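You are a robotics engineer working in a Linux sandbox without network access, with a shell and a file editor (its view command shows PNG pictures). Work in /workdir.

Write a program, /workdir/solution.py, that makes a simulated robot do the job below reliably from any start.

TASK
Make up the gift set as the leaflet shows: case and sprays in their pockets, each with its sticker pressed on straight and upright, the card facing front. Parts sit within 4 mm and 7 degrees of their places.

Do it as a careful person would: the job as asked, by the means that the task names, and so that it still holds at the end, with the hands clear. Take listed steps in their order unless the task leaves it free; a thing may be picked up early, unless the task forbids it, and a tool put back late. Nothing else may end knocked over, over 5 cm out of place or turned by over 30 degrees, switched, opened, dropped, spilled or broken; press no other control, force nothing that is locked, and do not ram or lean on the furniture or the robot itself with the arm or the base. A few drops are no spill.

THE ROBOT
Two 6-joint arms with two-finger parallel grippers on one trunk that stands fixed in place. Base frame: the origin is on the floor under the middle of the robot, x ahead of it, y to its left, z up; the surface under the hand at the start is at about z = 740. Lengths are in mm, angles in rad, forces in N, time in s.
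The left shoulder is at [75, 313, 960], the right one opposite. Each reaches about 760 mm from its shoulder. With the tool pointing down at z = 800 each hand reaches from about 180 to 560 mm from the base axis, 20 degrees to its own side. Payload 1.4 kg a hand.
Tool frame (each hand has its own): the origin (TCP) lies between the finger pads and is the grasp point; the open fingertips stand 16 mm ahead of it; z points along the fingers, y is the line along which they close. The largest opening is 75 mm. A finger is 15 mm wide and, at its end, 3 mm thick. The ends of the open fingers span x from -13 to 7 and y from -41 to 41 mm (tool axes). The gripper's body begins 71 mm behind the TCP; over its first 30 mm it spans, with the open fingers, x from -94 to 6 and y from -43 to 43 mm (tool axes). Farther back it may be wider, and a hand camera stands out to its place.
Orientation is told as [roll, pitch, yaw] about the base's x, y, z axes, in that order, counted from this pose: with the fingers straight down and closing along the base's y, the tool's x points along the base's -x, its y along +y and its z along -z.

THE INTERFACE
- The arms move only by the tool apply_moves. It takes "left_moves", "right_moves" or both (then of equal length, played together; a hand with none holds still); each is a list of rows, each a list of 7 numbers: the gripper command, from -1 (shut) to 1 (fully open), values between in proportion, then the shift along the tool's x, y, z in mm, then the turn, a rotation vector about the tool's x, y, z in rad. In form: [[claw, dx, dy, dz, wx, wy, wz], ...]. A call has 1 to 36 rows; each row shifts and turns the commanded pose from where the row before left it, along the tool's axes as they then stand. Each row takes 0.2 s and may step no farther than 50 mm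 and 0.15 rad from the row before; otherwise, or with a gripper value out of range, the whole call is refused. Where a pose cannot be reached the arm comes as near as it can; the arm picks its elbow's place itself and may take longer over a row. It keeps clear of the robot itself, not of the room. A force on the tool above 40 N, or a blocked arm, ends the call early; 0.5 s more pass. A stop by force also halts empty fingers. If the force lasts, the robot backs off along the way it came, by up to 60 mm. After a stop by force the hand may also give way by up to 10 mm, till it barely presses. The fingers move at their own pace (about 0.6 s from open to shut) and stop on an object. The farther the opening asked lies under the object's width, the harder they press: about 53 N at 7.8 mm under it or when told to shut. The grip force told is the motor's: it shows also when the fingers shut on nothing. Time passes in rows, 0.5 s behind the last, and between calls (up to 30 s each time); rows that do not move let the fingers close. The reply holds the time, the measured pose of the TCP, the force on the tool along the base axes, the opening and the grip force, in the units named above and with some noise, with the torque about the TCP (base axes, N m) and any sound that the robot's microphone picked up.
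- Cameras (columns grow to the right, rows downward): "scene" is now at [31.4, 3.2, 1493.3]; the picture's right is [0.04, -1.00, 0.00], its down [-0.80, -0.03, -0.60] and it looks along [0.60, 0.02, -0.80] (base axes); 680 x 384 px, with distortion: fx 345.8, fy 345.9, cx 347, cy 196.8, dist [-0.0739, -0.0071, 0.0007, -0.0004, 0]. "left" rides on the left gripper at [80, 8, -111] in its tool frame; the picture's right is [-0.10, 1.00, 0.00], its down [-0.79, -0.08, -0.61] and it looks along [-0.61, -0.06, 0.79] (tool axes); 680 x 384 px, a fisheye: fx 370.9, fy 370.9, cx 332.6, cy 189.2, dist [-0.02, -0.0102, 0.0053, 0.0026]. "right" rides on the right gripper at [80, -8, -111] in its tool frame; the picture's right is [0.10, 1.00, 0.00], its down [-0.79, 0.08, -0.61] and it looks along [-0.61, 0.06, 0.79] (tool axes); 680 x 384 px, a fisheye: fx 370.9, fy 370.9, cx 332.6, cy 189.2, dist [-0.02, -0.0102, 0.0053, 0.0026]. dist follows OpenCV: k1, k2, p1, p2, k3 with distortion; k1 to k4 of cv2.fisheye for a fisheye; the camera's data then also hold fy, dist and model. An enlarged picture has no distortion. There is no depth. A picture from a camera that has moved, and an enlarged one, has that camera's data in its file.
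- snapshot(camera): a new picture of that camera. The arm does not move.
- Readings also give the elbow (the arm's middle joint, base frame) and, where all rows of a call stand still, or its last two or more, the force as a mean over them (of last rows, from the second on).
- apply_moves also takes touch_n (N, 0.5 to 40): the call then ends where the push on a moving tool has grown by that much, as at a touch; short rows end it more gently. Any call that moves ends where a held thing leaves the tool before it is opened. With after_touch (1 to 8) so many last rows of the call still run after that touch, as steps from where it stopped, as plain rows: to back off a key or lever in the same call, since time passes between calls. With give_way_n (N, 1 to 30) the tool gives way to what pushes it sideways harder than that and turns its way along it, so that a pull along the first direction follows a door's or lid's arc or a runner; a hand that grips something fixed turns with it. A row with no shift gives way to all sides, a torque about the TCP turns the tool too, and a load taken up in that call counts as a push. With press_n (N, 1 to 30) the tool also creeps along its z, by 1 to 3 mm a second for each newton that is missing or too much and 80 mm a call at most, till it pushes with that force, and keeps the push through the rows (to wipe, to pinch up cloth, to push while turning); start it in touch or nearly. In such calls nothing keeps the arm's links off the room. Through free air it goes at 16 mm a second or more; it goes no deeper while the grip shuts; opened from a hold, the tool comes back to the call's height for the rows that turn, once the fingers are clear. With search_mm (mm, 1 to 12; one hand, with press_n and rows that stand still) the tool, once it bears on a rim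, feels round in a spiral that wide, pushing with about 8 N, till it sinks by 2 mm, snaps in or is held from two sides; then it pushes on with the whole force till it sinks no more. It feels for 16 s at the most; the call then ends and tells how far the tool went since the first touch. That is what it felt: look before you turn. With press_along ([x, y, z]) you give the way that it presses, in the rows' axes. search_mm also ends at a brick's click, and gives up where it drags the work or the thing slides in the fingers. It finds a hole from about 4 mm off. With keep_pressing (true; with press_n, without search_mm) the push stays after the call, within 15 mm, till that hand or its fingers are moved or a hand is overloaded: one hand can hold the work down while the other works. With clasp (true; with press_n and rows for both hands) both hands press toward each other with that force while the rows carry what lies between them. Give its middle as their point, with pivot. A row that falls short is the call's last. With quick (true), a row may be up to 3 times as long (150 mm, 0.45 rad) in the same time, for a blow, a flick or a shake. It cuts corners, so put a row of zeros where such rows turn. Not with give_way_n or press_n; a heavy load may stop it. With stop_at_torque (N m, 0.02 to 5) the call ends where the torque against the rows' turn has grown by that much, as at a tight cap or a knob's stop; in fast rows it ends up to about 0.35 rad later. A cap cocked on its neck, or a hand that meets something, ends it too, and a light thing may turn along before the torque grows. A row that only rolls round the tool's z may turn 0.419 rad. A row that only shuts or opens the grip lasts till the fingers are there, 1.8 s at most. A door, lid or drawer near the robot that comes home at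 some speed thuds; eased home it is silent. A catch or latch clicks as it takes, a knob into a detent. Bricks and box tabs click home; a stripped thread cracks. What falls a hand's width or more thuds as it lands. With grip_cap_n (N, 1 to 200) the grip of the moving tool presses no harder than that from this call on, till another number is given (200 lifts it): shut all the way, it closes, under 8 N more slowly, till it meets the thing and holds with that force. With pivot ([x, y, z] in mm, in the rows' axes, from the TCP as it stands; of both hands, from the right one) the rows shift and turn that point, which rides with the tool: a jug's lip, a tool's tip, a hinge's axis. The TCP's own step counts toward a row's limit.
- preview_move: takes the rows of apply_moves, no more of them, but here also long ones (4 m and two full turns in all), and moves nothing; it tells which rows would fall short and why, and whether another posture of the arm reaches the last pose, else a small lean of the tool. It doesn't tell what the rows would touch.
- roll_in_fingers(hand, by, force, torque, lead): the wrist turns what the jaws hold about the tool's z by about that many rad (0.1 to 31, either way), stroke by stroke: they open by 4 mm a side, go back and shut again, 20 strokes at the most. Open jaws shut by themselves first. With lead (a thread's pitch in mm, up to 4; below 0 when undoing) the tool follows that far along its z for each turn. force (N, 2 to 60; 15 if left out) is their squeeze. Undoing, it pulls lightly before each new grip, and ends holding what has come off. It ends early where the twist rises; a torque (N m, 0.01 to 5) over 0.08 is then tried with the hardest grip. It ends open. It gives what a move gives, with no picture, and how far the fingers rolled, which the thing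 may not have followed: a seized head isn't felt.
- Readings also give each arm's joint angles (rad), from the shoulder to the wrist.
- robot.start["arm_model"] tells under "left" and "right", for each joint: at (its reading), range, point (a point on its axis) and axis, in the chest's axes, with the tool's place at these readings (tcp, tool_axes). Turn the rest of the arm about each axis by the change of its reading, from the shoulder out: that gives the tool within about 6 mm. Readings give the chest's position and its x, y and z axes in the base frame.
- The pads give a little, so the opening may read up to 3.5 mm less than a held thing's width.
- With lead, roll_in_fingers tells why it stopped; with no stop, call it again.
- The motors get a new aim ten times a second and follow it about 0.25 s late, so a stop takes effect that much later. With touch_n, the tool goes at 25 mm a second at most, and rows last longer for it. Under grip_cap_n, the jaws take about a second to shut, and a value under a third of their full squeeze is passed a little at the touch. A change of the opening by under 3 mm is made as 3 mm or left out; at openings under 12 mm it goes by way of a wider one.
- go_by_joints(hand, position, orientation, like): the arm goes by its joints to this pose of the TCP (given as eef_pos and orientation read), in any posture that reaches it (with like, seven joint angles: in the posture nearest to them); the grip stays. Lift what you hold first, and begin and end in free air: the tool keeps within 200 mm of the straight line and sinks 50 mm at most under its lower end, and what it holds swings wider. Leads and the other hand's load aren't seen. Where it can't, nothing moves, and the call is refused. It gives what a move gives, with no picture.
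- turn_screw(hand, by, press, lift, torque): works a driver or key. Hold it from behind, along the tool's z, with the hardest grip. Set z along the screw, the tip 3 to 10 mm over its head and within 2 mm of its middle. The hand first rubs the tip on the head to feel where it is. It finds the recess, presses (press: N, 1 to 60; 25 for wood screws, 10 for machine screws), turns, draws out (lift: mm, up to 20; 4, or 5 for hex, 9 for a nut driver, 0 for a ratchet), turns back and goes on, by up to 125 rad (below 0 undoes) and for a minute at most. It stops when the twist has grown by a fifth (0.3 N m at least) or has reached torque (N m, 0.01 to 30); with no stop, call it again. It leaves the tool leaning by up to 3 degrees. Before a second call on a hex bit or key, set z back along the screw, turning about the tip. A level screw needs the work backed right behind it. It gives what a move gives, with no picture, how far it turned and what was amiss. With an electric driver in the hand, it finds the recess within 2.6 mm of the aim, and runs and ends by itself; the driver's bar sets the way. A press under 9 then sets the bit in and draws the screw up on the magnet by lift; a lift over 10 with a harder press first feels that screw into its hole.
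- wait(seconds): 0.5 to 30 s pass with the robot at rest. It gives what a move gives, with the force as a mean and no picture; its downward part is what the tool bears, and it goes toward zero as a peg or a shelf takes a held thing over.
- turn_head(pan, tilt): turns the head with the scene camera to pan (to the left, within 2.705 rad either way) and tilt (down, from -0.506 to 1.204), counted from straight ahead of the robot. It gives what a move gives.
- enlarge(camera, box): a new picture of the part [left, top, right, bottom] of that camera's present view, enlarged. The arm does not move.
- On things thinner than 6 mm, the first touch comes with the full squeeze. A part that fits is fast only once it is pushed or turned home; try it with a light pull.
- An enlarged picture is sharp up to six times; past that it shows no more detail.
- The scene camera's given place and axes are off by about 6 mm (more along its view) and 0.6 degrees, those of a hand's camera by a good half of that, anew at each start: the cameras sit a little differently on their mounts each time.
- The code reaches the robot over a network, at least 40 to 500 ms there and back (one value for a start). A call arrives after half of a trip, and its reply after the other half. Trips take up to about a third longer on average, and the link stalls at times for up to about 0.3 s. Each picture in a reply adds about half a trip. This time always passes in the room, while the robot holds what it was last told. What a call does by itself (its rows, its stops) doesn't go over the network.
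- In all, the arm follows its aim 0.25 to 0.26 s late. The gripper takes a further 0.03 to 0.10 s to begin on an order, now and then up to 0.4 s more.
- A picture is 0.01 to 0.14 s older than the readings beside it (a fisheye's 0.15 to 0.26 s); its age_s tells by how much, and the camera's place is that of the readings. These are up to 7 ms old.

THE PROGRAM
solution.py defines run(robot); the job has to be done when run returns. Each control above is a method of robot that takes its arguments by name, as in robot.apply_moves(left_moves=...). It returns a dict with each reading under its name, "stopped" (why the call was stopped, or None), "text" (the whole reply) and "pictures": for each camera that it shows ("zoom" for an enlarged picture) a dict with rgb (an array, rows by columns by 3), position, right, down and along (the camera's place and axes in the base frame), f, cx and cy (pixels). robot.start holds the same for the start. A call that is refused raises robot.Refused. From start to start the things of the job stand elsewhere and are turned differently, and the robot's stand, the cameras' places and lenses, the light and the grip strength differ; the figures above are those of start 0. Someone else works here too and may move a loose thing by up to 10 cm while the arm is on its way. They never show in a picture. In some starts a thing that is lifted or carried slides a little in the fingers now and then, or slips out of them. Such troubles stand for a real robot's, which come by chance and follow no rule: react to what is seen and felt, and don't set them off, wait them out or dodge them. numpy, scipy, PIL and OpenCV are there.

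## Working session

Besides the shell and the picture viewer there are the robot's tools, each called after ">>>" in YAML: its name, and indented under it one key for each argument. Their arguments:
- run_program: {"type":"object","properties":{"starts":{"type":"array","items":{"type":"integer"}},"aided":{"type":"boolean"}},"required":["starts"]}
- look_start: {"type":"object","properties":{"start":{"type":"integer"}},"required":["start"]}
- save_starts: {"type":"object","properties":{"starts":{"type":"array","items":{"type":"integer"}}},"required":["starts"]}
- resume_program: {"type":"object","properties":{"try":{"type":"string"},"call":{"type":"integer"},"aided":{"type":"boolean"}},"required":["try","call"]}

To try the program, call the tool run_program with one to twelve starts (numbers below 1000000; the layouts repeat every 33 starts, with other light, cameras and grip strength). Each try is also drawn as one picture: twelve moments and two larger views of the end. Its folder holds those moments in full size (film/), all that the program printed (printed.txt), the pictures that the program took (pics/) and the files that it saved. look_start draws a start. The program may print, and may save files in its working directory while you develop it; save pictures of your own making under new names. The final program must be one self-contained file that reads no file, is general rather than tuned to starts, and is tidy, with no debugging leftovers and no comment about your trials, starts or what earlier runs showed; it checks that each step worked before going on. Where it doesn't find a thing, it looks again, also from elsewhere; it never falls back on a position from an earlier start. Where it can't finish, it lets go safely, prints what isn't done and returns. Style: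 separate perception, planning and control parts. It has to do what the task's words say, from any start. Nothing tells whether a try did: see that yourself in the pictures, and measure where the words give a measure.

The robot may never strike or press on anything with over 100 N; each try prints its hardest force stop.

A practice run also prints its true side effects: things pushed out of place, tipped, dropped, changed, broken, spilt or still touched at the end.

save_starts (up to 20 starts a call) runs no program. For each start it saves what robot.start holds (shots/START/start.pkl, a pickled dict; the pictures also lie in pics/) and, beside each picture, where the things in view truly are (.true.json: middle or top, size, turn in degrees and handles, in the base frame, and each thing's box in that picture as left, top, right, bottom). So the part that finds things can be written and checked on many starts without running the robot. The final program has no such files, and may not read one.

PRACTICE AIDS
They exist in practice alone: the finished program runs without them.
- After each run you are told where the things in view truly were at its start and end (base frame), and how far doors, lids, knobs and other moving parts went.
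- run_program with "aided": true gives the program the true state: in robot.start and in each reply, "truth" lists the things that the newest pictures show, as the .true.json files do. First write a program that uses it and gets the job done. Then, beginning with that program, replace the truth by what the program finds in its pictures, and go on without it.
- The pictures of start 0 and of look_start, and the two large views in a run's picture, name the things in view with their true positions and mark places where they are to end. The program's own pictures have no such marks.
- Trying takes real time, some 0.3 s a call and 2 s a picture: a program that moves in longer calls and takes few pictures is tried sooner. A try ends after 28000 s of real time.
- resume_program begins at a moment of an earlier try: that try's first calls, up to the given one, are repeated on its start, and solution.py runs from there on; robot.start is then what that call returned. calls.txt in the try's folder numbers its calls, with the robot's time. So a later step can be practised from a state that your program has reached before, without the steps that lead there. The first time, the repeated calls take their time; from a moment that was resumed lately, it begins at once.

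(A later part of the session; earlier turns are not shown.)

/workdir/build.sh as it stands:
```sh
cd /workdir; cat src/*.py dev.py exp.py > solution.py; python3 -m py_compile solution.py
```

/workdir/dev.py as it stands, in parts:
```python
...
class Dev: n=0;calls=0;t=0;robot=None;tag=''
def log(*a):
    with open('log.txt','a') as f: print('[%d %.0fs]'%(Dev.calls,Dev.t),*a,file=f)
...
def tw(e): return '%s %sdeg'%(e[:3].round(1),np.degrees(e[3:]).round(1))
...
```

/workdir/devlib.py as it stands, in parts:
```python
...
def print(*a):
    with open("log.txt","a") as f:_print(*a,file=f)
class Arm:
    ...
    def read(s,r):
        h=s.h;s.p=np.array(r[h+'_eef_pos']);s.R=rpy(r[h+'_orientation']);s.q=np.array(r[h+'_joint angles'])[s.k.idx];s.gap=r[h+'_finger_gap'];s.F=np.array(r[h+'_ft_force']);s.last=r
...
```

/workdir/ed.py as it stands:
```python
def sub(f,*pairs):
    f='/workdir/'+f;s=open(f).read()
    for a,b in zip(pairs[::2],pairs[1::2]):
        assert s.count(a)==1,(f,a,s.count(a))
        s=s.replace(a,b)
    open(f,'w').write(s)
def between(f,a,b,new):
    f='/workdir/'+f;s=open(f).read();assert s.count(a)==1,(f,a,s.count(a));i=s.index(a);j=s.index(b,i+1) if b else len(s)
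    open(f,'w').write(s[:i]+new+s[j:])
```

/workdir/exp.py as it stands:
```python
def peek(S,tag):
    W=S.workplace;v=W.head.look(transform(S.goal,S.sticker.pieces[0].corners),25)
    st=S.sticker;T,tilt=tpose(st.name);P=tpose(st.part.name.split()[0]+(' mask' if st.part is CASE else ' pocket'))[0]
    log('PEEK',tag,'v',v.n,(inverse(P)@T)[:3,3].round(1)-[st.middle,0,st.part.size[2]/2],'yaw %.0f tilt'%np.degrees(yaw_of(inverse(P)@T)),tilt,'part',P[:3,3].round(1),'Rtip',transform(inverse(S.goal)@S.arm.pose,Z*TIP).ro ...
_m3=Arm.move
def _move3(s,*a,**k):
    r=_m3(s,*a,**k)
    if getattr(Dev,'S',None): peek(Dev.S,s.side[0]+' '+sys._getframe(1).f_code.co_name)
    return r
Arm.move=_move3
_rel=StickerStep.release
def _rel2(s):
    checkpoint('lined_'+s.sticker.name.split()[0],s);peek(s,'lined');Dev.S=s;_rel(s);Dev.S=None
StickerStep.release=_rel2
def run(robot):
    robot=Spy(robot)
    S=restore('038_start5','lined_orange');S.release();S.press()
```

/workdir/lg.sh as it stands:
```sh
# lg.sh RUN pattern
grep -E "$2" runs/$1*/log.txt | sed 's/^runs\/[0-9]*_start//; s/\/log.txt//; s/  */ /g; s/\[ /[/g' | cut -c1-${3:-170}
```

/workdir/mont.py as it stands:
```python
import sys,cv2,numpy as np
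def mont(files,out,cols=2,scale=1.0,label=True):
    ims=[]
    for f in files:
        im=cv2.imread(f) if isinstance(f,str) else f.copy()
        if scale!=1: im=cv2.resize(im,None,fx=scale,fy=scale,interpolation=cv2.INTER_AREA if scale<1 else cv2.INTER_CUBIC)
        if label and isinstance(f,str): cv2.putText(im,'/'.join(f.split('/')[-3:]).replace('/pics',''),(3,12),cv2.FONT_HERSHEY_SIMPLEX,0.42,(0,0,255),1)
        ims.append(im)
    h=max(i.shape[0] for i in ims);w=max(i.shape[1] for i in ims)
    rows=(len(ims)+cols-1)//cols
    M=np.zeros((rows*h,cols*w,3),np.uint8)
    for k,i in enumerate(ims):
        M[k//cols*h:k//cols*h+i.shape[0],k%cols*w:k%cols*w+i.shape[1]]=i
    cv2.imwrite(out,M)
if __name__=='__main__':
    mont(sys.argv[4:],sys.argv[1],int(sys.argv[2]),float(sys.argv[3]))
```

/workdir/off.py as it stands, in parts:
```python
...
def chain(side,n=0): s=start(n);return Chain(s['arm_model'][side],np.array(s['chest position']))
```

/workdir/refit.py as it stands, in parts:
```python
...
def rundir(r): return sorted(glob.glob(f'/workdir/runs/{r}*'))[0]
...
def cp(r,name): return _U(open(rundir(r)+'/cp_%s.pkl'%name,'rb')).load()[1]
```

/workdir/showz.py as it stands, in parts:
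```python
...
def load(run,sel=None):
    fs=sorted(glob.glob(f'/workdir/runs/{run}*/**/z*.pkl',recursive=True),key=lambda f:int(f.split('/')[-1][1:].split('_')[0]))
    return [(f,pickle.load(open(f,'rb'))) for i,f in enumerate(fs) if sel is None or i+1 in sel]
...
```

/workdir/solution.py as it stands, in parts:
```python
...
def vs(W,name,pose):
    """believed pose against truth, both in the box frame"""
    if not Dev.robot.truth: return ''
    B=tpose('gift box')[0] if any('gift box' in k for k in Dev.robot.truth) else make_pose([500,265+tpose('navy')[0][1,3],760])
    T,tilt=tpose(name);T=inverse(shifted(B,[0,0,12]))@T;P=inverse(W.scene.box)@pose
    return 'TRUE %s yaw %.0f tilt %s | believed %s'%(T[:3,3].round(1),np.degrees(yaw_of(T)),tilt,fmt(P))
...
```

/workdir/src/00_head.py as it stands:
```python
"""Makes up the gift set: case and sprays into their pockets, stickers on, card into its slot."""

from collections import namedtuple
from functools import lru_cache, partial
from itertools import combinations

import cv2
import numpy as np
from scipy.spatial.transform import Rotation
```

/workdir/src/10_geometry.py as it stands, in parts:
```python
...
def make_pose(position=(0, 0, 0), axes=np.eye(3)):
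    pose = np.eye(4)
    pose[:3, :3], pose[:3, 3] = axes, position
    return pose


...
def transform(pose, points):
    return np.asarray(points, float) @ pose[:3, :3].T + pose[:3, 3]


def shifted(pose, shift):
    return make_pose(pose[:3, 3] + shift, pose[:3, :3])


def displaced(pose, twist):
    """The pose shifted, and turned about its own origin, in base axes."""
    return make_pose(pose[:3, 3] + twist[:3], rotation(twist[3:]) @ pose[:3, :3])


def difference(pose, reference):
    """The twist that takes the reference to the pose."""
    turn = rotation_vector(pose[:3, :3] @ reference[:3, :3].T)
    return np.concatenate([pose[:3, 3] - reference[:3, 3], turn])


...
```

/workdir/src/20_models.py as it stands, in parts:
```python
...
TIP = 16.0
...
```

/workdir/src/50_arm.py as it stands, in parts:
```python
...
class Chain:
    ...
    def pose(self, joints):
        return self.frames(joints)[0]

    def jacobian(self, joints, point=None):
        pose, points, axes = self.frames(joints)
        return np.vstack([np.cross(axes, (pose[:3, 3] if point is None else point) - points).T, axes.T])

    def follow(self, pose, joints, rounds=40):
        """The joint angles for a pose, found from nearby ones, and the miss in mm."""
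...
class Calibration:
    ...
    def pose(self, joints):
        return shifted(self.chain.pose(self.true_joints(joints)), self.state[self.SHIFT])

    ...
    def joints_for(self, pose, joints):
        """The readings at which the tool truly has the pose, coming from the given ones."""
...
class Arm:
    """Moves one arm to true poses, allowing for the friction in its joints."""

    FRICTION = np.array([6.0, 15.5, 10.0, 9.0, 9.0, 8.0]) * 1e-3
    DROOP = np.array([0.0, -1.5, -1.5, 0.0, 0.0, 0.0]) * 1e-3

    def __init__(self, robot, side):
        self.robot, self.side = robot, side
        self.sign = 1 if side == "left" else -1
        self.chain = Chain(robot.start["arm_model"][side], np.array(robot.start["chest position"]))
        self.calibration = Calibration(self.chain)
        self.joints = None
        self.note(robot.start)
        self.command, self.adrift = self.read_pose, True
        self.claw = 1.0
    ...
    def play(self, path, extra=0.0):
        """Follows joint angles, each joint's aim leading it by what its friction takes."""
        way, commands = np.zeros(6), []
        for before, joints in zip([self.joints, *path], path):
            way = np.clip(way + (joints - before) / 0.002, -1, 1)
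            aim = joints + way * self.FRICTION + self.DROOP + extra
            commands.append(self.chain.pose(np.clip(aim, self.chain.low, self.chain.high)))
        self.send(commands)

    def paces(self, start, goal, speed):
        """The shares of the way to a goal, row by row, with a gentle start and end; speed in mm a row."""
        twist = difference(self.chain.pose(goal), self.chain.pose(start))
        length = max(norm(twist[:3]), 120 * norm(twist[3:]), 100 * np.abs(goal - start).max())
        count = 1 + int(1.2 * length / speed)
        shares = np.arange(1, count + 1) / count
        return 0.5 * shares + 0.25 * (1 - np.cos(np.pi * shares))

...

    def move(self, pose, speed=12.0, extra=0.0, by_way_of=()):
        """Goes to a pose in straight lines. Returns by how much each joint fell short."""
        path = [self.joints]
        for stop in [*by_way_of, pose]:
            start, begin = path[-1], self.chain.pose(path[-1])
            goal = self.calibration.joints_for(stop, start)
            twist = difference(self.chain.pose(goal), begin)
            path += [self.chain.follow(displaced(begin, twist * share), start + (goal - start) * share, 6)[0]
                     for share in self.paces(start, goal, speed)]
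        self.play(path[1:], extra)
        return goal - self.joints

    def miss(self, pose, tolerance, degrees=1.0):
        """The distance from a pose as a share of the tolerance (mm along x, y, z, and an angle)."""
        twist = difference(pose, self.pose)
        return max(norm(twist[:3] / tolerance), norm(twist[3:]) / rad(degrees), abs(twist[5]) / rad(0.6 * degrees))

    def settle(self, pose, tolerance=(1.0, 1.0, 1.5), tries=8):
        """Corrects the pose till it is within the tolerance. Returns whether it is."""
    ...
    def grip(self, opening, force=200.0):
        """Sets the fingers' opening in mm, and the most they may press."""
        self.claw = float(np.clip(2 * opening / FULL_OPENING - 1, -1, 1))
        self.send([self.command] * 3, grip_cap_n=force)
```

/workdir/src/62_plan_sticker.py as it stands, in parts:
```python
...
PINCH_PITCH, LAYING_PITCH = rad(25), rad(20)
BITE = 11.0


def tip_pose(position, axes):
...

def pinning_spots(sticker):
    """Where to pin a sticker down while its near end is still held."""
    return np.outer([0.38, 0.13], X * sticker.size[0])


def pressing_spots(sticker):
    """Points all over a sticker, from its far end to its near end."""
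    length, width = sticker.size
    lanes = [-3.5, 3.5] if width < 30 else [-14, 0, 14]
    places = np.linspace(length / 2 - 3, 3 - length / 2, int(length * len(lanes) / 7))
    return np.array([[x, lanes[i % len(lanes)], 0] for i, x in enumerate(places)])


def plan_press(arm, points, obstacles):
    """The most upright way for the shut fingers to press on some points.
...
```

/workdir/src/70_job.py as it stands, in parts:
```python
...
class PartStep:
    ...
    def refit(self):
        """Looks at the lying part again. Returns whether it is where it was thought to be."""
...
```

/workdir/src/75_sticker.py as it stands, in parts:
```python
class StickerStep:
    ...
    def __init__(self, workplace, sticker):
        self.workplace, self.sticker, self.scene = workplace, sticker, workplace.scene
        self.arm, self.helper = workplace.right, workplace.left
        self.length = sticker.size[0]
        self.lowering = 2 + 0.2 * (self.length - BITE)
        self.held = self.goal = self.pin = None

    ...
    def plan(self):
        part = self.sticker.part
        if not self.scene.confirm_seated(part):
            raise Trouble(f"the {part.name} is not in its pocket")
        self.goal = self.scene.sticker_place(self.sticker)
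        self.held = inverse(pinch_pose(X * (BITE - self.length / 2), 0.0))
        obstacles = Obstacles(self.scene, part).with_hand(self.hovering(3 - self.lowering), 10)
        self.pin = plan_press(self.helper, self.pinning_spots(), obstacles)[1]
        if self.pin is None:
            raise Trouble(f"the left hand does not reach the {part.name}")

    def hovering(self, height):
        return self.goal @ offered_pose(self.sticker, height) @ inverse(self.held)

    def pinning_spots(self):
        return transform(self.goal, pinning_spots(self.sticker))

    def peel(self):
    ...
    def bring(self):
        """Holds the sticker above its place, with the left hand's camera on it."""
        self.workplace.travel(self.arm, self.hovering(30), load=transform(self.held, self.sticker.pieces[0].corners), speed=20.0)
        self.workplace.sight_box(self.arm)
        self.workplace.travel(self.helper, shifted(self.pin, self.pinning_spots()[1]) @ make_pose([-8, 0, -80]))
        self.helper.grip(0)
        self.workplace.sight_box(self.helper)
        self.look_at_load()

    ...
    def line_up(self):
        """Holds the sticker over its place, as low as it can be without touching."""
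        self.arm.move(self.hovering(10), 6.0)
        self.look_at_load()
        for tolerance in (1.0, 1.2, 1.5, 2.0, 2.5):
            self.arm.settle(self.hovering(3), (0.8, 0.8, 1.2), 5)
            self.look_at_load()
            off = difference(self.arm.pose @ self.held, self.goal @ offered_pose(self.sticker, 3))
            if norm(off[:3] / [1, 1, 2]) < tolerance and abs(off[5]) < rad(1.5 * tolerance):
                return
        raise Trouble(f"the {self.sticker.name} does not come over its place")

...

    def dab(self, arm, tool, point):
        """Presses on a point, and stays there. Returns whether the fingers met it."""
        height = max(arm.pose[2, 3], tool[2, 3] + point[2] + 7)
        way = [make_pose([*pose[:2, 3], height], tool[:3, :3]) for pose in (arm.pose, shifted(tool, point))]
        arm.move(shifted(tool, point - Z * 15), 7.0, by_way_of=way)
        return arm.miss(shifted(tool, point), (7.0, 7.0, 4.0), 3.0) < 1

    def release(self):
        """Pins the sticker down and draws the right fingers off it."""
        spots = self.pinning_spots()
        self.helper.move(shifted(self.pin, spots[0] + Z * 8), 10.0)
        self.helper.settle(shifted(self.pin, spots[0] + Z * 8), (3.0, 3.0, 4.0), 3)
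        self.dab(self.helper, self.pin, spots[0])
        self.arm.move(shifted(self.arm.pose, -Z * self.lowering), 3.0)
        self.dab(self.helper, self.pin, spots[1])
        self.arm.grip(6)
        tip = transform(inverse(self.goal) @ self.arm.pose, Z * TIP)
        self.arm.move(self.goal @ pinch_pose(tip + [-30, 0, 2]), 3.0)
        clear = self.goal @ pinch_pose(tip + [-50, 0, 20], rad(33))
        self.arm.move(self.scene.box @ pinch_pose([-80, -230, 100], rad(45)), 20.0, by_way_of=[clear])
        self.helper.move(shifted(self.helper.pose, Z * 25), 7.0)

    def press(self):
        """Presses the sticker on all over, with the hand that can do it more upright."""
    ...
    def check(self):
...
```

```bash
cd /workdir && cat > t25.py <<'E'
exec(open('/workdir/refit.py').read())
np.set_printoptions(precision=2,suppress=True,linewidth=200)
W=cp('038_start5','navy');D=[]
f=open(rundir(sys.argv[1])+'/stiff.pkl','rb')
while True:
    try: D.append(pickle.load(f))
    except EOFError: break
for side in('left','right'):
    ch=getattr(W,side).chain;dq=[];tau=[]
    for s,c,q,F,M,_ in D:
        if s!=side: continue
        dq.append(ch.follow(c,q)[0]-q);J=ch.jacobian(q);tau.append(-(J[:3].T@np.array(F)/1000+J[3:].T@np.array(M)))
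    dq,tau=np.array(dq),np.array(tau);print(side,len(dq))
    for i in range(6):
        k,b=np.polyfit(dq[:,i],tau[:,i],1);print(i,'k %.1f b %.2f res %.2f range mrad %.0f %.0f'%(k,b,np.std(tau[:,i]-k*dq[:,i]-b),dq[:,i].min()*1e3,dq[:,i].max()*1e3))
E
python3 t25.py 039
```

```text
left 5
0 k -64.3 b -0.01 res 0.44 range mrad -6 5
1 k 92.6 b 0.98 res 1.93 range mrad -30 39
2 k 138.6 b -0.49 res 0.79 range mrad -12 40
3 k -82.8 b -0.42 res 0.79 range mrad -32 4
4 k 64.0 b -0.43 res 0.08 range mrad 6 10
5 k -24.0 b 0.10 res 0.20 range mrad -10 7
right 21
0 k 75.0 b -0.16 res 0.28 range mrad -9 8
1 k 89.5 b -0.24 res 1.23 range mrad -19 44
2 k 86.6 b 0.10 res 0.83 range mrad -27 33
3 k -11.5 b -0.30 res 0.75 range mrad -55 23
4 k 20.3 b -0.01 res 0.24 range mrad -23 7
5 k 2.9 b 0.01 res 0.16 range mrad -14 12
```

```bash
cd /workdir && cat >> t25.py <<'E'
ch=W.right.chain
for s,c,q,F,M,n in D[-14:]:
    if s=='right':
        J=ch.jacobian(q);print(n,'dq',((ch.follow(c,q)[0]-q)*1e3).round(0),'JF',-J[:3].T@np.array(F)/1000,'JM',-J[3:].T@np.array(M),F,M)
E
python3 t25.py 039 | tail -14 | sed 's/  */ /g'
```

```text
move dq [ -3. 37. 31. -48. 4. -12.] JF [-0.61 4.1 2.75 0.54 -0.15 0.09] JM [ 0.03 -0.21 -0.21 -0.21 0.07 -0.03] [1.4, 2.0, 8.5] [-0.03, 0.22, -0.03]
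move dq [ -9. 39. 28. -38. -1. 2.] JF [-0.79 4.45 3.43 1.04 -0.11 0.17] JM [ 0.03 -0.16 -0.16 -0.16 0.08 -0.04] [3.0, 3.2, 8.6] [0.0, 0.18, -0.03]
move dq [ -0. 35. 33. -55. -13. 8.] JF [-0.37 5.06 4.19 1.42 -0.34 0.26] JM [-0.07 -0.13 -0.13 -0.13 0.11 0.06] [5.0, 3.1, 9.6] [0.03, 0.16, 0.07]
move dq [ 1. 36. 32. -46. -3. -11.] JF [-0.1 3.98 2.58 0.42 -0.33 0.1 ] JM [-0.01 -0.14 -0.14 -0.14 0.07 0.01] [1.4, 0.9, 8.5] [-0.01, 0.16, 0.01]
move dq [ 3. 41. 26. -37. -11. 5.] JF [-0.34 4.96 4.81 2.05 -0.32 0.36] JM [-0.02 -0.24 -0.24 -0.24 0.08 0.02] [7.3, 4.1, 8.6] [-0.05, 0.25, 0.02]
move dq [ -6. 43. 21. -36. -5. -13.] JF [-0.81 3.23 1.76 -0. 0. -0.01] JM [ 0.08 -0.18 -0.18 -0.18 0.05 -0.08] [-1.0, 1.5, 7.5] [-0.04, 0.18, -0.08]
move dq [ 1. 41. 23. -47. -8. -9.] JF [-0.65 4.64 2.54 -0.03 -0.21 0.01] JM [-0.01 -0.13 -0.13 -0.13 0.1 0. ] [-0.9, 1.2, 11.0] [0.02, 0.16, 0.01]
move dq [ 4. 37. 29. -52. -5. -9.] JF [ 0.04 3.56 1.38 -0.57 -0.37 -0.05] JM [ 0.11 -0.07 -0.07 -0.07 0.01 -0.11] [-2.1, -1.1, 9.2] [-0.02, 0.07, -0.11]
move dq [ 5. 43. 22. -39. -2. 5.] JF [ 0.1 3.25 1.4 -0.38 -0.36 -0.02] JM [-0.03 -0.14 -0.14 -0.14 0.11 0.02] [-1.4, -0.9, 8.3] [0.02, 0.17, 0.03]
move dq [ -6. 41. 25. -50. -4. -13.] JF [-0.53 4.05 2.24 -0.02 -0.18 0.01] JM [ 0.05 -0.18 -0.18 -0.18 0.08 -0.06] [-0.7, 1.0, 9.7] [-0.02, 0.2, -0.05]
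move dq [ 4. 43. 23. -46. -4. -8.] JF [ 0.13 2.37 1.07 -0.24 -0.28 -0.01] JM [-0.03 -0.08 -0.08 -0.08 0.07 0.02] [-0.8, -0.7, 6.1] [0.02, 0.1, 0.03]
move dq [ 1. 40. 26. -48. -8. -14.] JF [-0.24 4.37 3.22 0.72 -0.33 0.14] JM [ 0.09 -0.15 -0.15 -0.15 0.07 -0.09] [2.4, 1.8, 9.5] [-0.01, 0.17, -0.09]
move dq [ 4. 44. 19. -41. -2. 1.] JF [-0.11 2.16 0.43 -0.73 -0.18 -0.1 ] JM [-0.04 -0.08 -0.08 -0.08 0.09 0.03] [-2.9, -1.1, 6.4] [0.03, 0.11, 0.04]
move dq [ 1. -18. -13. 9. -2. 1.] JF [-0.06 -1.2 -0.66 0.04 0.14 -0.01] JM [-0.02 0.06 0.06 0.06 -0.03 0.02] [0.1, 0.2, -3.0] [0.0, -0.07, 0.02]
```

```bash
cd /workdir && python3 - <<'E'
from ed import *
sub('src/50_arm.py','''    DROOP = np.array([0.0, -1.5, -1.5, 0.0, 0.0, 0.0]) * 1e-3
''','''    DROOP = np.array([0.0, -1.5, -1.5, 0.0, 0.0, 0.0]) * 1e-3
    STIFFNESS = np.array([85.0, 85.0, 85.0, 10.0, 10.0, 10.0])
''','''        for before, joints in zip([self.joints, *path], path):
            way = np.clip(way + (joints - before) / 0.002, -1, 1)
            aim = joints + way * self.FRICTION + self.DROOP + extra
''','''        for before, joints, more in zip([self.joints, *path], path, np.broadcast_to(extra, np.shape(path))):
            way = np.clip(way + (joints - before) / 0.002, -1, 1)
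            aim = joints + way * self.FRICTION + self.DROOP + more
''')
between('src/50_arm.py','    def move(self, pose','    def miss(self','''    def straight_path(self, stops, speed):
        """Joint angles, row by row, along straight lines through some poses."""
        path = [self.joints]
        for stop in stops:
            start, begin = path[-1], self.chain.pose(path[-1])
            goal = self.calibration.joints_for(stop, start)
            twist = difference(self.chain.pose(goal), begin)
            path += [self.chain.follow(displaced(begin, twist * share), start + (goal - start) * share, 6)[0]
                     for share in self.paces(start, goal, speed)]
        return path[1:]

    def move(self, pose, speed=12.0, extra=0.0, by_way_of=()):
        """Goes to a pose in straight lines. Returns by how much each joint fell short."""
        path = self.straight_path([*by_way_of, pose], speed)
        self.play(path, extra)
        return path[-1] - self.joints

    def lead_for(self, force, joints, point):
        """How far the aim of each joint has to lead it for the hand to exert a force at a point."""
        return self.chain.jacobian(joints, point)[:3].T @ force / 1000 / self.STIFFNESS

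    def push(self, pose, force, by_way_of=()):
        """Goes to a pose at which the fingertips touch something, and exerts a force (N) on it."""
        path = self.straight_path([*by_way_of, pose], 6.0)
        lead = self.lead_for(force, path[-1], transform(self.chain.pose(path[-1]), Z * TIP))
        shares = [0.0] * len(path) + [0.1, 0.25, 0.5, 0.75, 1.0, 1.0]
        self.play(path + path[-1:] * 6, np.outer(shares, lead))

''')
between('src/75_sticker.py','    def dab(self','    def release','''    def dab(self, arm, tool, point):
        """Presses on a point, and stays there. Returns whether the fingers met it."""
        height = max(arm.pose[2, 3], tool[2, 3] + point[2] + 7)
        way = [make_pose([*pose[:2, 3], height], tool[:3, :3]) for pose in (arm.pose, shifted(tool, point))]
        arm.push(shifted(tool, point - Z), -Z * PRESSING_FORCE, way)
        return arm.miss(shifted(tool, point), (7.0, 7.0, 5.0), 4.0) < 1

''')
sub('src/62_plan_sticker.py','BITE = 11.0\n','BITE = 11.0\nPRESSING_FORCE = 9.0\n')
sub('exp.py','Arm.move=_move3','''Arm.move=_move3
_p3=Arm.push
def _push3(s,pose,*a,**k):
    _p3(s,pose,*a,**k);log('PUSH',s.side[0],tw(difference(s.pose,pose)),'F',s.force)
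    if getattr(Dev,'S',None): peek(Dev.S,s.side[0]+' push')
Arm.push=_push3''',"S.release();S.press()","S.release();S.press();S.check()")
E
sh build.sh
```

```text
(no output)
```

>>> resume_program:
  try: "038_start5"
  call: 335
  aided: true

```text
start 5: the program ran to its end; ended at 674 s after 39 calls; force stops 0; side effects: none; picture: runs/040_start5/film.png
truly, at the start (base frame, mm): yellow mask case middle [490.0, 142.0, 759.0], turned -88.0 degrees; pink pocket spray middle [503.0, 337.0, 765.0], turned 28.0 degrees; blue pocket spray middle [496.0, 219.0, 765.0], turned -86.0 degrees; navy sticker middle [556.0, -310.0, 814.0], turned -90.0 degrees; green sticker middle [543.0, -370.0, 814.0], turned -90.0 degrees; orange sticker middle [543.0, -250.0, 814.0], turned -90.0 degrees; yellow greeting card middle [628.0, 240.0, 811.0], turned -90.0 degrees; pen pot middle [-15.0, 580.0, 799.0], turned 180.0 degrees; sticker peel block middle [572.0, -310.0, 781.0], turned -90.0 degrees
truly, at the end (base frame, mm): yellow mask case middle [490.0, -46.0, 774.0], turned -90.0 degrees; pink pocket spray middle [490.0, 29.0, 777.0], turned -90.0 degrees; blue pocket spray middle [488.0, -136.0, 777.0], turned -91.0 degrees; navy sticker middle [489.0, -45.0, 785.0], turned -91.0 degrees; green sticker middle [468.0, 37.0, 794.0], turned -90.0 degrees; orange sticker middle [468.0, -127.0, 794.0], turned -90.0 degrees; yellow greeting card middle [627.0, 240.0, 811.0], turned -90.0 degrees; pen pot middle [-15.0, 580.0, 799.0], turned 180.0 degrees; sticker peel block middle [572.0, -310.0, 781.0], turned -90.0 degrees; marker pen middle [-70.0, 710.0, 759.0], turned -172.0 degrees
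```

```bash
cd /workdir && sh lg.sh 040 'PEEK|PUSH|LAID|TROUBLE|FAILED|TEXT' 200
```

```text
[336 0s] PEEK lined v 1 [-0.1 0.1 10. ] yaw -0 tilt 20 part [490.1 -127.5 777. ] Rtip [-11.8 -0.2 14.5] Ltip [3.3 32.7 75.9]
[338 582s] PEEK l release v 2 [-0.1 0.1 10. ] yaw -0 tilt 20 part [490.1 -127.5 777. ] Rtip [-11.8 -0.2 14.5] Ltip [16.9 -5.2 12.9]
[339 586s] PUSH l [2.1 -0.8 1. ] [-0.2 -0.5 0.5]deg F [-1.2 0.8 10.4]
[340 586s] PEEK l push v 3 [0.9 0.1 8. ] yaw -0 tilt 39 part [489.1 -128.5 777. ] Rtip [-11.8 -0.2 14.5] Ltip [18.1 -4.8 2.7]
[342 588s] PEEK r release v 4 [1.9 0.2 9. ] yaw -0 tilt 56 part [489.1 -127.5 777. ] Rtip [-8.7 0.8 13.4] Ltip [18.1 -4.8 2.7]
[343 592s] PUSH l [2.6 -1. 0.5] [-0. -0.6 0.5]deg F [3.2 -2.1 11. ]
[344 592s] PEEK l push v 5 [2.8 2.2 8. ] yaw -0 tilt 45 part [489.1 -128.5 777. ] Rtip [-8.7 0.8 13.4] Ltip [7.1 -4.9 2.1]
[347 597s] PEEK r release v 6 [0.8 2.1 3. ] yaw 1 tilt 13 part [489.1 -128.5 777. ] Rtip [-40.8 1.3 10.3] Ltip [7.1 -4.9 2.1]
[349 601s] PEEK r release v 7 [0.8 2.1 3. ] yaw 1 tilt 12 part [489.1 -128.5 777. ] Rtip [-44.8 -148.6 80.1] Ltip [7.1 -4.9 2.1]
[351 604s] PEEK l release v 8 [0.8 2.1 0. ] yaw 1 tilt 0 part [489.1 -128.5 777. ] Rtip [-44.8 -148.6 80.1] Ltip [6.1 -4. 24.8]
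[357 624s] PUSH r [-0.3 1.3 -0.3] [0.4 -0.2 0.2]deg F [-1.7 0.3 11.9]
[358 627s] PUSH r [3.2 -0. -0.8] [0.5 -0.4 0.1]deg F [2.5 2. 12. ]
[359 631s] PUSH r [-3. 1. -1.4] [-0.2 0.5 0.1]deg F [-1.2 -1.8 11.8]
[360 634s] PUSH r [0.5 -0.4 -0.8] [-0. -0.2 -0.2]deg F [-1.8 -1.2 11.4]
[361 638s] PUSH r [-2. 3.7 -1.1] [0.2 -0.1 0.1]deg F [-2.6 -1. 11.3]
[362 641s] PUSH r [1.5 -1.6 -0.7] [0.3 -0.2 -0.3]deg F [-3.9 -1.4 9. ]
[363 645s] PUSH r [-1.6 1.1 -1.2] [-0.1 0.2 0.1]deg F [0.9 -0.2 11.1]
[364 648s] PUSH r [-0.3 1.5 -0.6] [0.1 -0. 0.5]deg F [-3.3 -2.2 10.1]
[365 652s] PUSH r [-1.4 4. -1. ] [0.1 -0. 0.3]deg F [-0.4 -1.5 10.6]
[366 655s] PUSH r [2.4 -1.2 -0.6] [0.2 -0.2 -0.1]deg F [1.3 1.2 10.9]
[367 659s] PUSH r [-2.1 1.1 -1.1] [-0. 0.1 -0.1]deg F [-0.3 -0.6 9. ]
[368 662s] PUSH r [0.6 0.5 -0.5] [0. -0.2 0.4]deg F [2.2 0.7 11. ]
[369 666s] PUSH r [-2. 4.1 -0.9] [0. -0. 0.4]deg F [-0.9 -0.6 10.1]
[374 673s] LAID orange sticker off [0. 1.3 0. ] [-0. -0. 0.8]deg TRUE off [0.8 1.1 0. ] yaw 1 tilt 0
```

```bash
cd /workdir && python3 - <<'E'
from ed import *
between('src/75_sticker.py','    def release','        self.arm.grip(6)','''    def release(self):
        """Sets the sticker's far end down, pins it there and draws the right fingers off it."""
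        spot = self.pinning_spot()
        self.helper.move(shifted(self.pin, spot + Z * 12), 10.0)
        self.helper.settle(shifted(self.pin, spot + Z * 12), (2.0, 2.0, 4.0), 3)
        self.arm.move(shifted(self.arm.pose, -Z * self.lowering), 3.0)
        self.dab(self.helper, self.pin, spot)
''')
sub('src/75_sticker.py','''    def pinning_spots(self):
        return transform(self.goal, pinning_spots(self.sticker))
''','''    def pinning_spot(self):
        return transform(self.goal, pinning_spot(self.sticker))
''','plan_press(self.helper, self.pinning_spots(), obstacles)','plan_press(self.helper, [self.pinning_spot()], obstacles)',
'shifted(self.pin, self.pinning_spots()[1]) @ make_pose([-8, 0, -80])','shifted(self.pin, self.pinning_spot() - X * 12) @ make_pose([-8, 0, -80])')
between('src/62_plan_sticker.py','def pinning_spots','def pressing_spots','''def pinning_spot(sticker):
    """Where to pin a sticker down while its near end is still held."""
    return X * (0.4 * sticker.size[0] - 4)


''')
E
sh build.sh
```

```text
(no output)
```

>>> resume_program:
  try: "038_start5"
  call: 335
  aided: true

```text
start 5: the program ran to its end; ended at 673 s after 39 calls; force stops 0; side effects: none; picture: runs/041_start5/film.png
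truly, at the start (base frame, mm): yellow mask case middle [490.0, 142.0, 759.0], turned -88.0 degrees; pink pocket spray middle [503.0, 337.0, 765.0], turned 28.0 degrees; blue pocket spray middle [496.0, 219.0, 765.0], turned -86.0 degrees; navy sticker middle [556.0, -310.0, 814.0], turned -90.0 degrees; green sticker middle [543.0, -370.0, 814.0], turned -90.0 degrees; orange sticker middle [543.0, -250.0, 814.0], turned -90.0 degrees; yellow greeting card middle [628.0, 240.0, 811.0], turned -90.0 degrees; pen pot middle [-15.0, 580.0, 799.0], turned 180.0 degrees; sticker peel block middle [572.0, -310.0, 781.0], turned -90.0 degrees
truly, at the end (base frame, mm): yellow mask case middle [490.0, -46.0, 774.0], turned -90.0 degrees; pink pocket spray middle [490.0, 29.0, 777.0], turned -90.0 degrees; blue pocket spray middle [488.0, -136.0, 777.0], turned -90.0 degrees; navy sticker middle [489.0, -45.0, 785.0], turned -91.0 degrees; green sticker middle [468.0, 37.0, 794.0], turned -90.0 degrees; orange sticker middle [470.0, -126.0, 794.0], turned -90.0 degrees; yellow greeting card middle [627.0, 240.0, 811.0], turned -90.0 degrees; pen pot middle [-15.0, 580.0, 799.0], turned 180.0 degrees; sticker peel block middle [572.0, -310.0, 781.0], turned -90.0 degrees; marker pen middle [-70.0, 710.0, 759.0], turned -172.0 degrees
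```

```bash
cd /workdir && sh lg.sh 041 'PEEK|PUSH l|LAID|TROUBLE|FAILED|TEXT' 200; sed -i "s/lined_orange');/lined_navy');/" exp.py; sed -i 's/S.release();S.press();S.check()/S.release()/' exp.py; sh build.sh
```

```text
[336 0s] PEEK lined v 1 [-0.1 0.1 10. ] yaw -0 tilt 20 part [490.1 -127.5 777. ] Rtip [-11.8 -0.2 14.5] Ltip [3.3 32.7 75.9]
[338 582s] PEEK l release v 2 [-0.1 0.1 10. ] yaw -0 tilt 20 part [490.1 -127.5 777. ] Rtip [-11.8 -0.2 14.5] Ltip [14.4 -6.3 16.5]
[340 584s] PEEK l settle v 3 [-0.1 0.1 10. ] yaw -0 tilt 20 part [490.1 -127.5 777. ] Rtip [-11.8 -0.2 14.5] Ltip [13.4 -4.3 16.2]
[342 586s] PEEK r release v 4 [2.8 1.2 4. ] yaw -0 tilt 6 part [490.1 -127.5 777. ] Rtip [-10.6 1.1 5.2] Ltip [13.4 -4.3 16.2]
[343 589s] PUSH l [0.9 0.1 0.9] [0.1 -0.3 0.2]deg F [1. -1.3 11.6]
[344 589s] PEEK l push v 5 [2.8 1.2 4. ] yaw -0 tilt 12 part [490.1 -127.5 777. ] Rtip [-10.6 1.1 5.2] Ltip [13.7 -3.8 2.5]
[347 594s] PEEK r release v 6 [2.8 2.2 3. ] yaw -0 tilt 12 part [490.1 -128.5 777. ] Rtip [-40.8 1.5 9.1] Ltip [13.7 -3.8 2.5]
[349 599s] PEEK r release v 7 [2.8 2.2 3. ] yaw -0 tilt 12 part [490.1 -128.5 777. ] Rtip [-45.2 -148.9 80. ] Ltip [13.7 -3.8 2.5]
[351 601s] PEEK l release v 8 [2.8 1.2 0. ] yaw -0 tilt 1 part [489.1 -127.5 777. ] Rtip [-45.2 -148.9 80. ] Ltip [13.2 -3.5 26.7]
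[374 672s] LAID orange sticker off [2.2 1.6 0. ] [-0. -0. 0.5]deg TRUE off [3. 2.5 0. ] yaw 0 tilt 0
```

>>> resume_program:
  try: "038_start5"
  call: 241
  aided: true

```text
start 5: the program ran to its end; ended at 416 s after 14 calls; force stops 0; side effects: none; picture: runs/042_start5/film.png
truly, at the start (base frame, mm): yellow mask case middle [490.0, 142.0, 759.0], turned -88.0 degrees; pink pocket spray middle [503.0, 337.0, 765.0], turned 28.0 degrees; blue pocket spray middle [496.0, 219.0, 765.0], turned -86.0 degrees; navy sticker middle [556.0, -310.0, 814.0], turned -90.0 degrees; green sticker middle [543.0, -370.0, 814.0], turned -90.0 degrees; orange sticker middle [543.0, -250.0, 814.0], turned -90.0 degrees; yellow greeting card middle [628.0, 240.0, 811.0], turned -90.0 degrees; pen pot middle [-15.0, 580.0, 799.0], turned 180.0 degrees; sticker peel block middle [572.0, -310.0, 781.0], turned -90.0 degrees
truly, at the end (base frame, mm): yellow mask case middle [489.0, -44.0, 774.0], turned -90.0 degrees; pink pocket spray middle [490.0, 30.0, 777.0], turned -90.0 degrees; blue pocket spray middle [489.0, -134.0, 777.0], turned -91.0 degrees; navy sticker middle [491.0, -43.0, 785.0], turned -90.0 degrees; green sticker middle [468.0, 39.0, 794.0], turned -91.0 degrees; orange sticker middle [542.0, -250.0, 814.0], turned -90.0 degrees; yellow greeting card middle [626.0, 240.0, 811.0], turned -90.0 degrees; gift box middle [501.0, -45.0, 760.0], turned -90.0 degrees; gift set board middle [545.0, -45.0, 753.0], turned -90.0 degrees; sticker peel block middle [571.0, -310.0, 781.0], turned -90.0 degrees; gift set leaflet middle [811.0, -62.0, 873.0], turned -89.0 degrees
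```

```bash
cd /workdir && sh lg.sh 042 'PEEK|PUSH l|LAID|TROUBLE|FAILED|TEXT' 200; python3 showf.py 042 4 0.47 v
```

```text
[242 0s] PEEK lined v 1 [2. 0. 15.] yaw 0 tilt 21 part [489. -45. 774.] Rtip [-21.4 2.4 25. ] Ltip [4.5 23.2 78.7]
[244 396s] PEEK l release v 2 [2. 0. 15.] yaw 0 tilt 21 part [489. -45. 774.] Rtip [-21.4 2.4 25. ] Ltip [26.9 -5.7 16. ]
[246 399s] PEEK r release v 3 [4. 1. 7.] yaw 0 tilt 10 part [489. -45. 774.] Rtip [-21.4 2.3 11.1] Ltip [26.9 -5.7 16. ]
[247 402s] PUSH l [0.3 -1. 0.3] [-0. -0.3 0.3]deg F [0. -0.9 11.9]
[248 402s] PEEK l push v 4 [4. 1. 7.] yaw 0 tilt 17 part [489. -45. 774.] Rtip [-21.4 2.3 11.1] Ltip [26.3 -5.3 1.6]
[251 408s] PEEK r release v 5 [3. 0.1 3. ] yaw -0 tilt 7 part [489. -44. 774.] Rtip [-51.5 3.6 13.5] Ltip [26.3 -5.3 1.6]
[253 413s] PEEK r release v 6 [3. 1. 3.] yaw -1 tilt 7 part [489. -44. 774.] Rtip [-70.7 -229. 86.9] Ltip [26.3 -5.3 1.6]
[255 415s] PEEK l release v 7 [2. 1. 0.] yaw 0 tilt 0 part [489. -44. 774.] Rtip [-70.7 -229. 86.9] Ltip [24.9 -5.2 25.1]
```

View /workdir/pics/a.png

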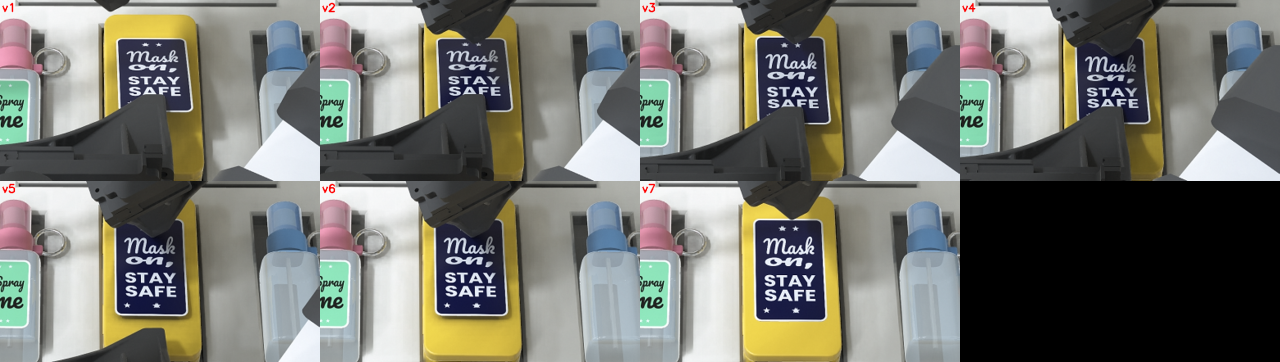

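```bash
cd /workdir && sh lg.sh 032 'LAID|look_at_load TRUE' 130 | sed 's/believed/bel/' | head -24; grep -n "def lay" -A28 runs/032_start2/solution.py | head -60
```

```text
[147 200s] look_at_load TRUE [-30. 84. 62.] yaw 1 tilt 26 | bel [-29.9 84.4 61.8] rpy[-0. 25.7 1. ] part TRUE [-12. 82.5 5. ]
[151 202s] look_at_load TRUE [-30. 82. 41.] yaw 0 tilt 25 | bel [-30.5 81.7 41. ] rpy[0.2 25.1 0.6] part TRUE [-12. 82.5 5. ]
[155 206s] LAID green sticker off [-0.1 -0.2 0. ] [0. 0. -0.3]deg TRUE off [1. 0.5 4. ] yaw 0 tilt 4
[186 271s] LAID green sticker off [0.2 0.6 0. ] [0. -0. -0.]deg TRUE off [1. 0.5 0. ] yaw 0 tilt 0
[208 306s] look_at_load TRUE [-9. 1. 55.] yaw 1 tilt 29 | bel [-8.6 0.1 55.7] rpy[0. 28.8 1. ] part TRUE [-11. 1. 2.] yaw 0 t
[212 308s] look_at_load TRUE [-9. 0. 34.] yaw 0 tilt 25 | bel [-8.8 -1.1 34.9] rpy[-0.4 24.6 0.4] part TRUE [-11. 1. 2.] yaw 
[216 313s] LAID navy sticker off [0.7 2.8 0. ] [0. 0. -0.1]deg TRUE off [2. 3. 6.] yaw 0 tilt 2
[221 316s] LAID navy sticker off [0.6 0.5 0. ] [0. 0. 0.4]deg TRUE off [2. 2. 5.] yaw 1 tilt 3
[268 434s] LAID navy sticker off [0.8 2. 0. ] [0. -0. 0.7]deg TRUE off [1. 2. 0.] yaw 1 tilt 0
[289 464s] look_at_load TRUE [-31. -80. 60.] yaw -1 tilt 26 | bel [-31.5 -80.7 60.4] rpy[0.2 25.8 -0.4] part TRUE [-12. -81.5
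[293 466s] look_at_load TRUE [-32. -83. 37.] yaw 0 tilt 25 | bel [-32.2 -83.6 37. ] rpy[-0.7 24.9 -0.5] part TRUE [-12. -81.5
[297 470s] LAID orange sticker off [0.3 0.6 0. ] [0. 0. -0.4]deg TRUE off [2. 0.5 4. ] yaw -1 tilt 3
[327 537s] LAID orange sticker off [0.6 0.3 0. ] [-0. -0. -0.6]deg TRUE off [1. 0.5 0. ] yaw -1 tilt 0
1287:def laying_path(sticker, held):
1288-    """Tool poses in the frame of a sticker's place that set its far end down,
1289-    and then bend the rest down as far as the lower finger allows."""
1290-    end = make_pose(X * sticker.size[0] / 2)
1291-    tool = end @ make_pose(axes=rotation(Y * PINCH_PITCH)) @ inverse(held @ end)
1292-    x, _, z = transform(inverse(end) @ tool, Z * TIP)
1293-    return [tool] + [shifted(tool, [-np.sqrt(x ** 2 + z ** 2 - 1.5 * height ** 2) - x, 0, height - z])
1294-                     for height in (0.6 * z, 0.25 * z)]
1295-
1296-
1297-def pressing_spots(sticker):
1298-    """Points all over a sticker, from its far end to its near end."""
1299-    length, width = sticker.size
1300-    lanes = [-3.5, 3.5] if width < 30 else [-14, 0, 14]
1301-    places = np.linspace(length / 2 - 3, 3 - length / 2, int(length * len(lanes) / 7))
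1302-    return np.array([[x, lanes[i % len(lanes)], 0] for i, x in enumerate(places)])
1303-
1304-
1305-def plan_press(arm, points, obstacles):
1306-    """The most upright way for the shut fingers to press on some points.
1307-    Returns its lean and the tool's pose when they touch the origin."""
1308-    tips = np.vstack([finger_sections(0, side)[0] for side in (-1, 1)])
1309-    body = hand_points(0)[hand_points(0)[:, 2] < -10]
1310-    for lean in (0, 10, 20, 27, 34, 41):
1311-        for yaw, roll in [(90, 0), (75, 0), (75, 20), (90, 25), (50, 20), (25, 0)]:
1312-            axes = hand_pose(np.zeros(3), -yaw * arm.sign, lean)[:3, :3] @ rotation(Z * rad(roll) * arm.sign)
1313-            corners = tips @ axes.T
1314-            tool = make_pose(-corners[corners[:, 2] < corners[:, 2].min() + 0.5].mean(0), axes)
1315-            poses = [shifted(tool, point) for point in points]
--
1677:    def lay(self):
1678-        """Lays the sticker lightly on its part, and sets it right there."""
1679-        self.arm.move(self.hovering(8), 6.0)
1680-        self.workplace.sight_box(self.arm)
1681-        self.look_at_load()
1682-        self.arm.move(self.hovering(4), 4.0)
1683-        self.arm.settle(self.hovering(4), (1.2, 1.2, 2.0), 4)
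1684-        path = self.path()
1685-        self.arm.move(path[-1], 3.0, by_way_of=path[:-1])
1686-        for tolerance in (1.0, 1.2, 1.5, 1.8, 2.2):
1687-            off = self.scene.fit_laid_sticker(self.sticker, self.views(self.goal))
1688-            if off is None:
1689-                break
1690-            if norm(off[:2]) < tolerance and abs(off[5]) < rad(2 * tolerance):
1691-                return
1692-            right = displaced(self.arm.pose, -turn_about(Z * off[5], self.goal[:3, 3], self.arm.pose[:3, 3]) - off * [1, 1, 0, 0, 0, 0])
1693-            right[2, 3] = path[-1][2, 3]
1694-            self.arm.settle(right, (0.6, 0.6, 2.5), 3)
1695-        raise Trouble(f"the {self.sticker.name} does not lie straight")
1696-
1697-    def lift(self):
1698-        self.arm.move(self.hovering(12), 3.0, by_way_of=[self.hovering(0)])
1699-
1700-    def dab(self, arm, tool, point):
1701-        """Presses on a point, and stays there. Returns whether the fingers met it."""
1702-        height = max(arm.pose[2, 3], tool[2, 3] + point[2] + 7)
1703-        way = [make_pose([*pose[:2, 3], height], tool[:3, :3]) for pose in (arm.pose, shifted(tool, point))]
1704-        arm.move(shifted(tool, point - Z * 15), 7.0, by_way_of=way)
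1705-        return arm.miss(shifted(tool, point), (7.0, 7.0, 4.0), 3.0) < 1
```

```bash
cd /workdir && python3 - <<'E'
from ed import *
sub('src/75_sticker.py','''        self.arm.move(shifted(self.arm.pose, -Z * self.lowering), 3.0)
''','','''        self.lowering = 2 + 0.2 * (self.length - BITE)
''','','self.hovering(3 - self.lowering)','self.hovering(3)','"""Sets the sticker\'s far end down, pins it there and draws the right fingers off it."""','"""Pins the sticker\'s far end down and draws the right fingers off it."""')
sub('src/62_plan_sticker.py','(0.4 * sticker.size[0] - 4)','(sticker.size[0] / 2 - 6)')
E
sh build.sh
```

```text
(no output)
```

>>> resume_program:
  try: "038_start5"
  call: 241
  aided: true

```text
start 5: the program ran to its end; ended at 413 s after 12 calls; force stops 0; side effects: none; picture: runs/043_start5/film.png
truly, at the start (base frame, mm): yellow mask case middle [490.0, 142.0, 759.0], turned -88.0 degrees; pink pocket spray middle [503.0, 337.0, 765.0], turned 28.0 degrees; blue pocket spray middle [496.0, 219.0, 765.0], turned -86.0 degrees; navy sticker middle [556.0, -310.0, 814.0], turned -90.0 degrees; green sticker middle [543.0, -370.0, 814.0], turned -90.0 degrees; orange sticker middle [543.0, -250.0, 814.0], turned -90.0 degrees; yellow greeting card middle [628.0, 240.0, 811.0], turned -90.0 degrees; pen pot middle [-15.0, 580.0, 799.0], turned 180.0 degrees; sticker peel block middle [572.0, -310.0, 781.0], turned -90.0 degrees
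truly, at the end (base frame, mm): yellow mask case middle [487.0, -45.0, 774.0], turned -90.0 degrees; pink pocket spray middle [490.0, 30.0, 777.0], turned -90.0 degrees; blue pocket spray middle [489.0, -135.0, 777.0], turned -91.0 degrees; navy sticker middle [485.0, -45.0, 785.0], turned -90.0 degrees; green sticker middle [468.0, 39.0, 794.0], turned -91.0 degrees; orange sticker middle [542.0, -250.0, 814.0], turned -90.0 degrees; yellow greeting card middle [626.0, 240.0, 811.0], turned -90.0 degrees; gift box middle [500.0, -45.0, 760.0], turned -90.0 degrees; gift set board middle [545.0, -45.0, 753.0], turned -90.0 degrees; sticker peel block middle [571.0, -310.0, 781.0], turned -90.0 degrees; gift set leaflet middle [811.0, -62.0, 873.0], turned -89.0 degrees
```

```bash
cd /workdir && sh lg.sh 043 'PEEK|PUSH l|LAID|TROUBLE|FAILED|TEXT' 200; sed -i "s/lined_navy');/lined_orange');/" exp.py; sh build.sh
```

```text
[242 0s] PEEK lined v 1 [2. 0. 15.] yaw 0 tilt 21 part [489. -45. 774.] Rtip [-21.4 2.4 25. ] Ltip [4.5 23.2 78.7]
[244 396s] PEEK l release v 2 [2. 0. 15.] yaw 0 tilt 21 part [489. -45. 774.] Rtip [-21.4 2.4 25. ] Ltip [29.5 -5.3 15.6]
[245 400s] PUSH l [-2.9 -0.3 0.9] [0.2 0.4 0.2]deg F [-5.3 3.3 9.6]
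[246 400s] PEEK l push v 3 [2. 0. 13.] yaw 0 tilt 47 part [487. -46. 774.] Rtip [-21.4 2.4 25. ] Ltip [28.2 -4.5 2.1]
[249 406s] PEEK r release v 4 [-2. -1. 3.] yaw 0 tilt 7 part [487. -45. 774.] Rtip [-52.9 2.4 25.4] Ltip [28.2 -4.5 2.1]
[251 410s] PEEK r release v 5 [-2. 0. 3.] yaw 0 tilt 7 part [487. -45. 774.] Rtip [-69.9 -230. 87.8] Ltip [28.2 -4.5 2.1]
[253 413s] PEEK l release v 6 [-2. 0. 0.] yaw 0 tilt 0 part [487. -45. 774.] Rtip [-69.9 -230. 87.8] Ltip [28.3 -4.6 27.6]
```

>>> resume_program:
  try: "038_start5"
  call: 335
  aided: true

```text
start 5: the program ran to its end; ended at 601 s after 16 calls; force stops 0; side effects: none; picture: runs/044_start5/film.png
truly, at the start (base frame, mm): yellow mask case middle [490.0, 142.0, 759.0], turned -88.0 degrees; pink pocket spray middle [503.0, 337.0, 765.0], turned 28.0 degrees; blue pocket spray middle [496.0, 219.0, 765.0], turned -86.0 degrees; navy sticker middle [556.0, -310.0, 814.0], turned -90.0 degrees; green sticker middle [543.0, -370.0, 814.0], turned -90.0 degrees; orange sticker middle [543.0, -250.0, 814.0], turned -90.0 degrees; yellow greeting card middle [628.0, 240.0, 811.0], turned -90.0 degrees; pen pot middle [-15.0, 580.0, 799.0], turned 180.0 degrees; sticker peel block middle [572.0, -310.0, 781.0], turned -90.0 degrees
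truly, at the end (base frame, mm): yellow mask case middle [490.0, -46.0, 774.0], turned -90.0 degrees; pink pocket spray middle [490.0, 29.0, 777.0], turned -90.0 degrees; blue pocket spray middle [490.0, -136.0, 777.0], turned -91.0 degrees; navy sticker middle [489.0, -44.0, 785.0], turned -91.0 degrees; green sticker middle [469.0, 38.0, 794.0], turned -90.0 degrees; orange sticker middle [466.0, -129.0, 794.0], turned -91.0 degrees; yellow greeting card middle [627.0, 240.0, 811.0], turned -90.0 degrees; gift box middle [501.0, -46.0, 760.0], turned -90.0 degrees; gift set board middle [545.0, -45.0, 753.0], turned -90.0 degrees; sticker peel block middle [572.0, -310.0, 781.0], turned -90.0 degrees; gift set leaflet middle [811.0, -62.0, 873.0], turned -89.0 degrees
```

```bash
cd /workdir && sh lg.sh 044 'PEEK|PUSH l|LAID|TROUBLE|FAILED|TEXT' 200
```

```text
[336 0s] PEEK lined v 1 [-0.1 0.1 10. ] yaw -0 tilt 20 part [490.1 -127.5 777. ] Rtip [-11.8 -0.2 14.5] Ltip [3.3 32.7 75.9]
[338 582s] PEEK l release v 2 [-0.1 0.1 10. ] yaw -0 tilt 20 part [490.1 -127.5 777. ] Rtip [-11.8 -0.2 14.5] Ltip [16.4 -6.1 17. ]
[340 584s] PEEK l settle v 3 [-0.1 0.1 10. ] yaw -0 tilt 20 part [490.1 -127.5 777. ] Rtip [-11.8 -0.2 14.5] Ltip [16.9 -5.3 16.9]
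[342 585s] PEEK l settle v 4 [-0.1 0.1 10. ] yaw -0 tilt 20 part [490.1 -127.5 777. ] Rtip [-11.8 -0.2 14.5] Ltip [15.7 -4.1 15. ]
[343 589s] PUSH l [-0.4 0. 0.5] [0. 0.2 0.2]deg F [2.1 -1.9 11.4]
[344 589s] PEEK l push v 5 [-0.1 0.1 8. ] yaw -0 tilt 42 part [489.1 -128.5 777. ] Rtip [-11.8 -0.2 14.5] Ltip [15. -3.9 2.1]
[347 594s] PEEK r release v 6 [-1.1 -0.9 3. ] yaw -0 tilt 12 part [489.1 -128.5 777. ] Rtip [-42.3 -2.1 17.2] Ltip [15. -3.9 2.1]
[349 598s] PEEK r release v 7 [-2.1 -0.9 3. ] yaw -0 tilt 12 part [490.1 -128.5 777. ] Rtip [-44.8 -148.5 79.5] Ltip [15. -3.9 2.1]
[351 601s] PEEK l release v 8 [-3.1 -0.9 0. ] yaw -0 tilt 0 part [490.1 -128.5 777. ] Rtip [-44.8 -148.5 79.5] Ltip [14.1 -4.5 28.5]
```

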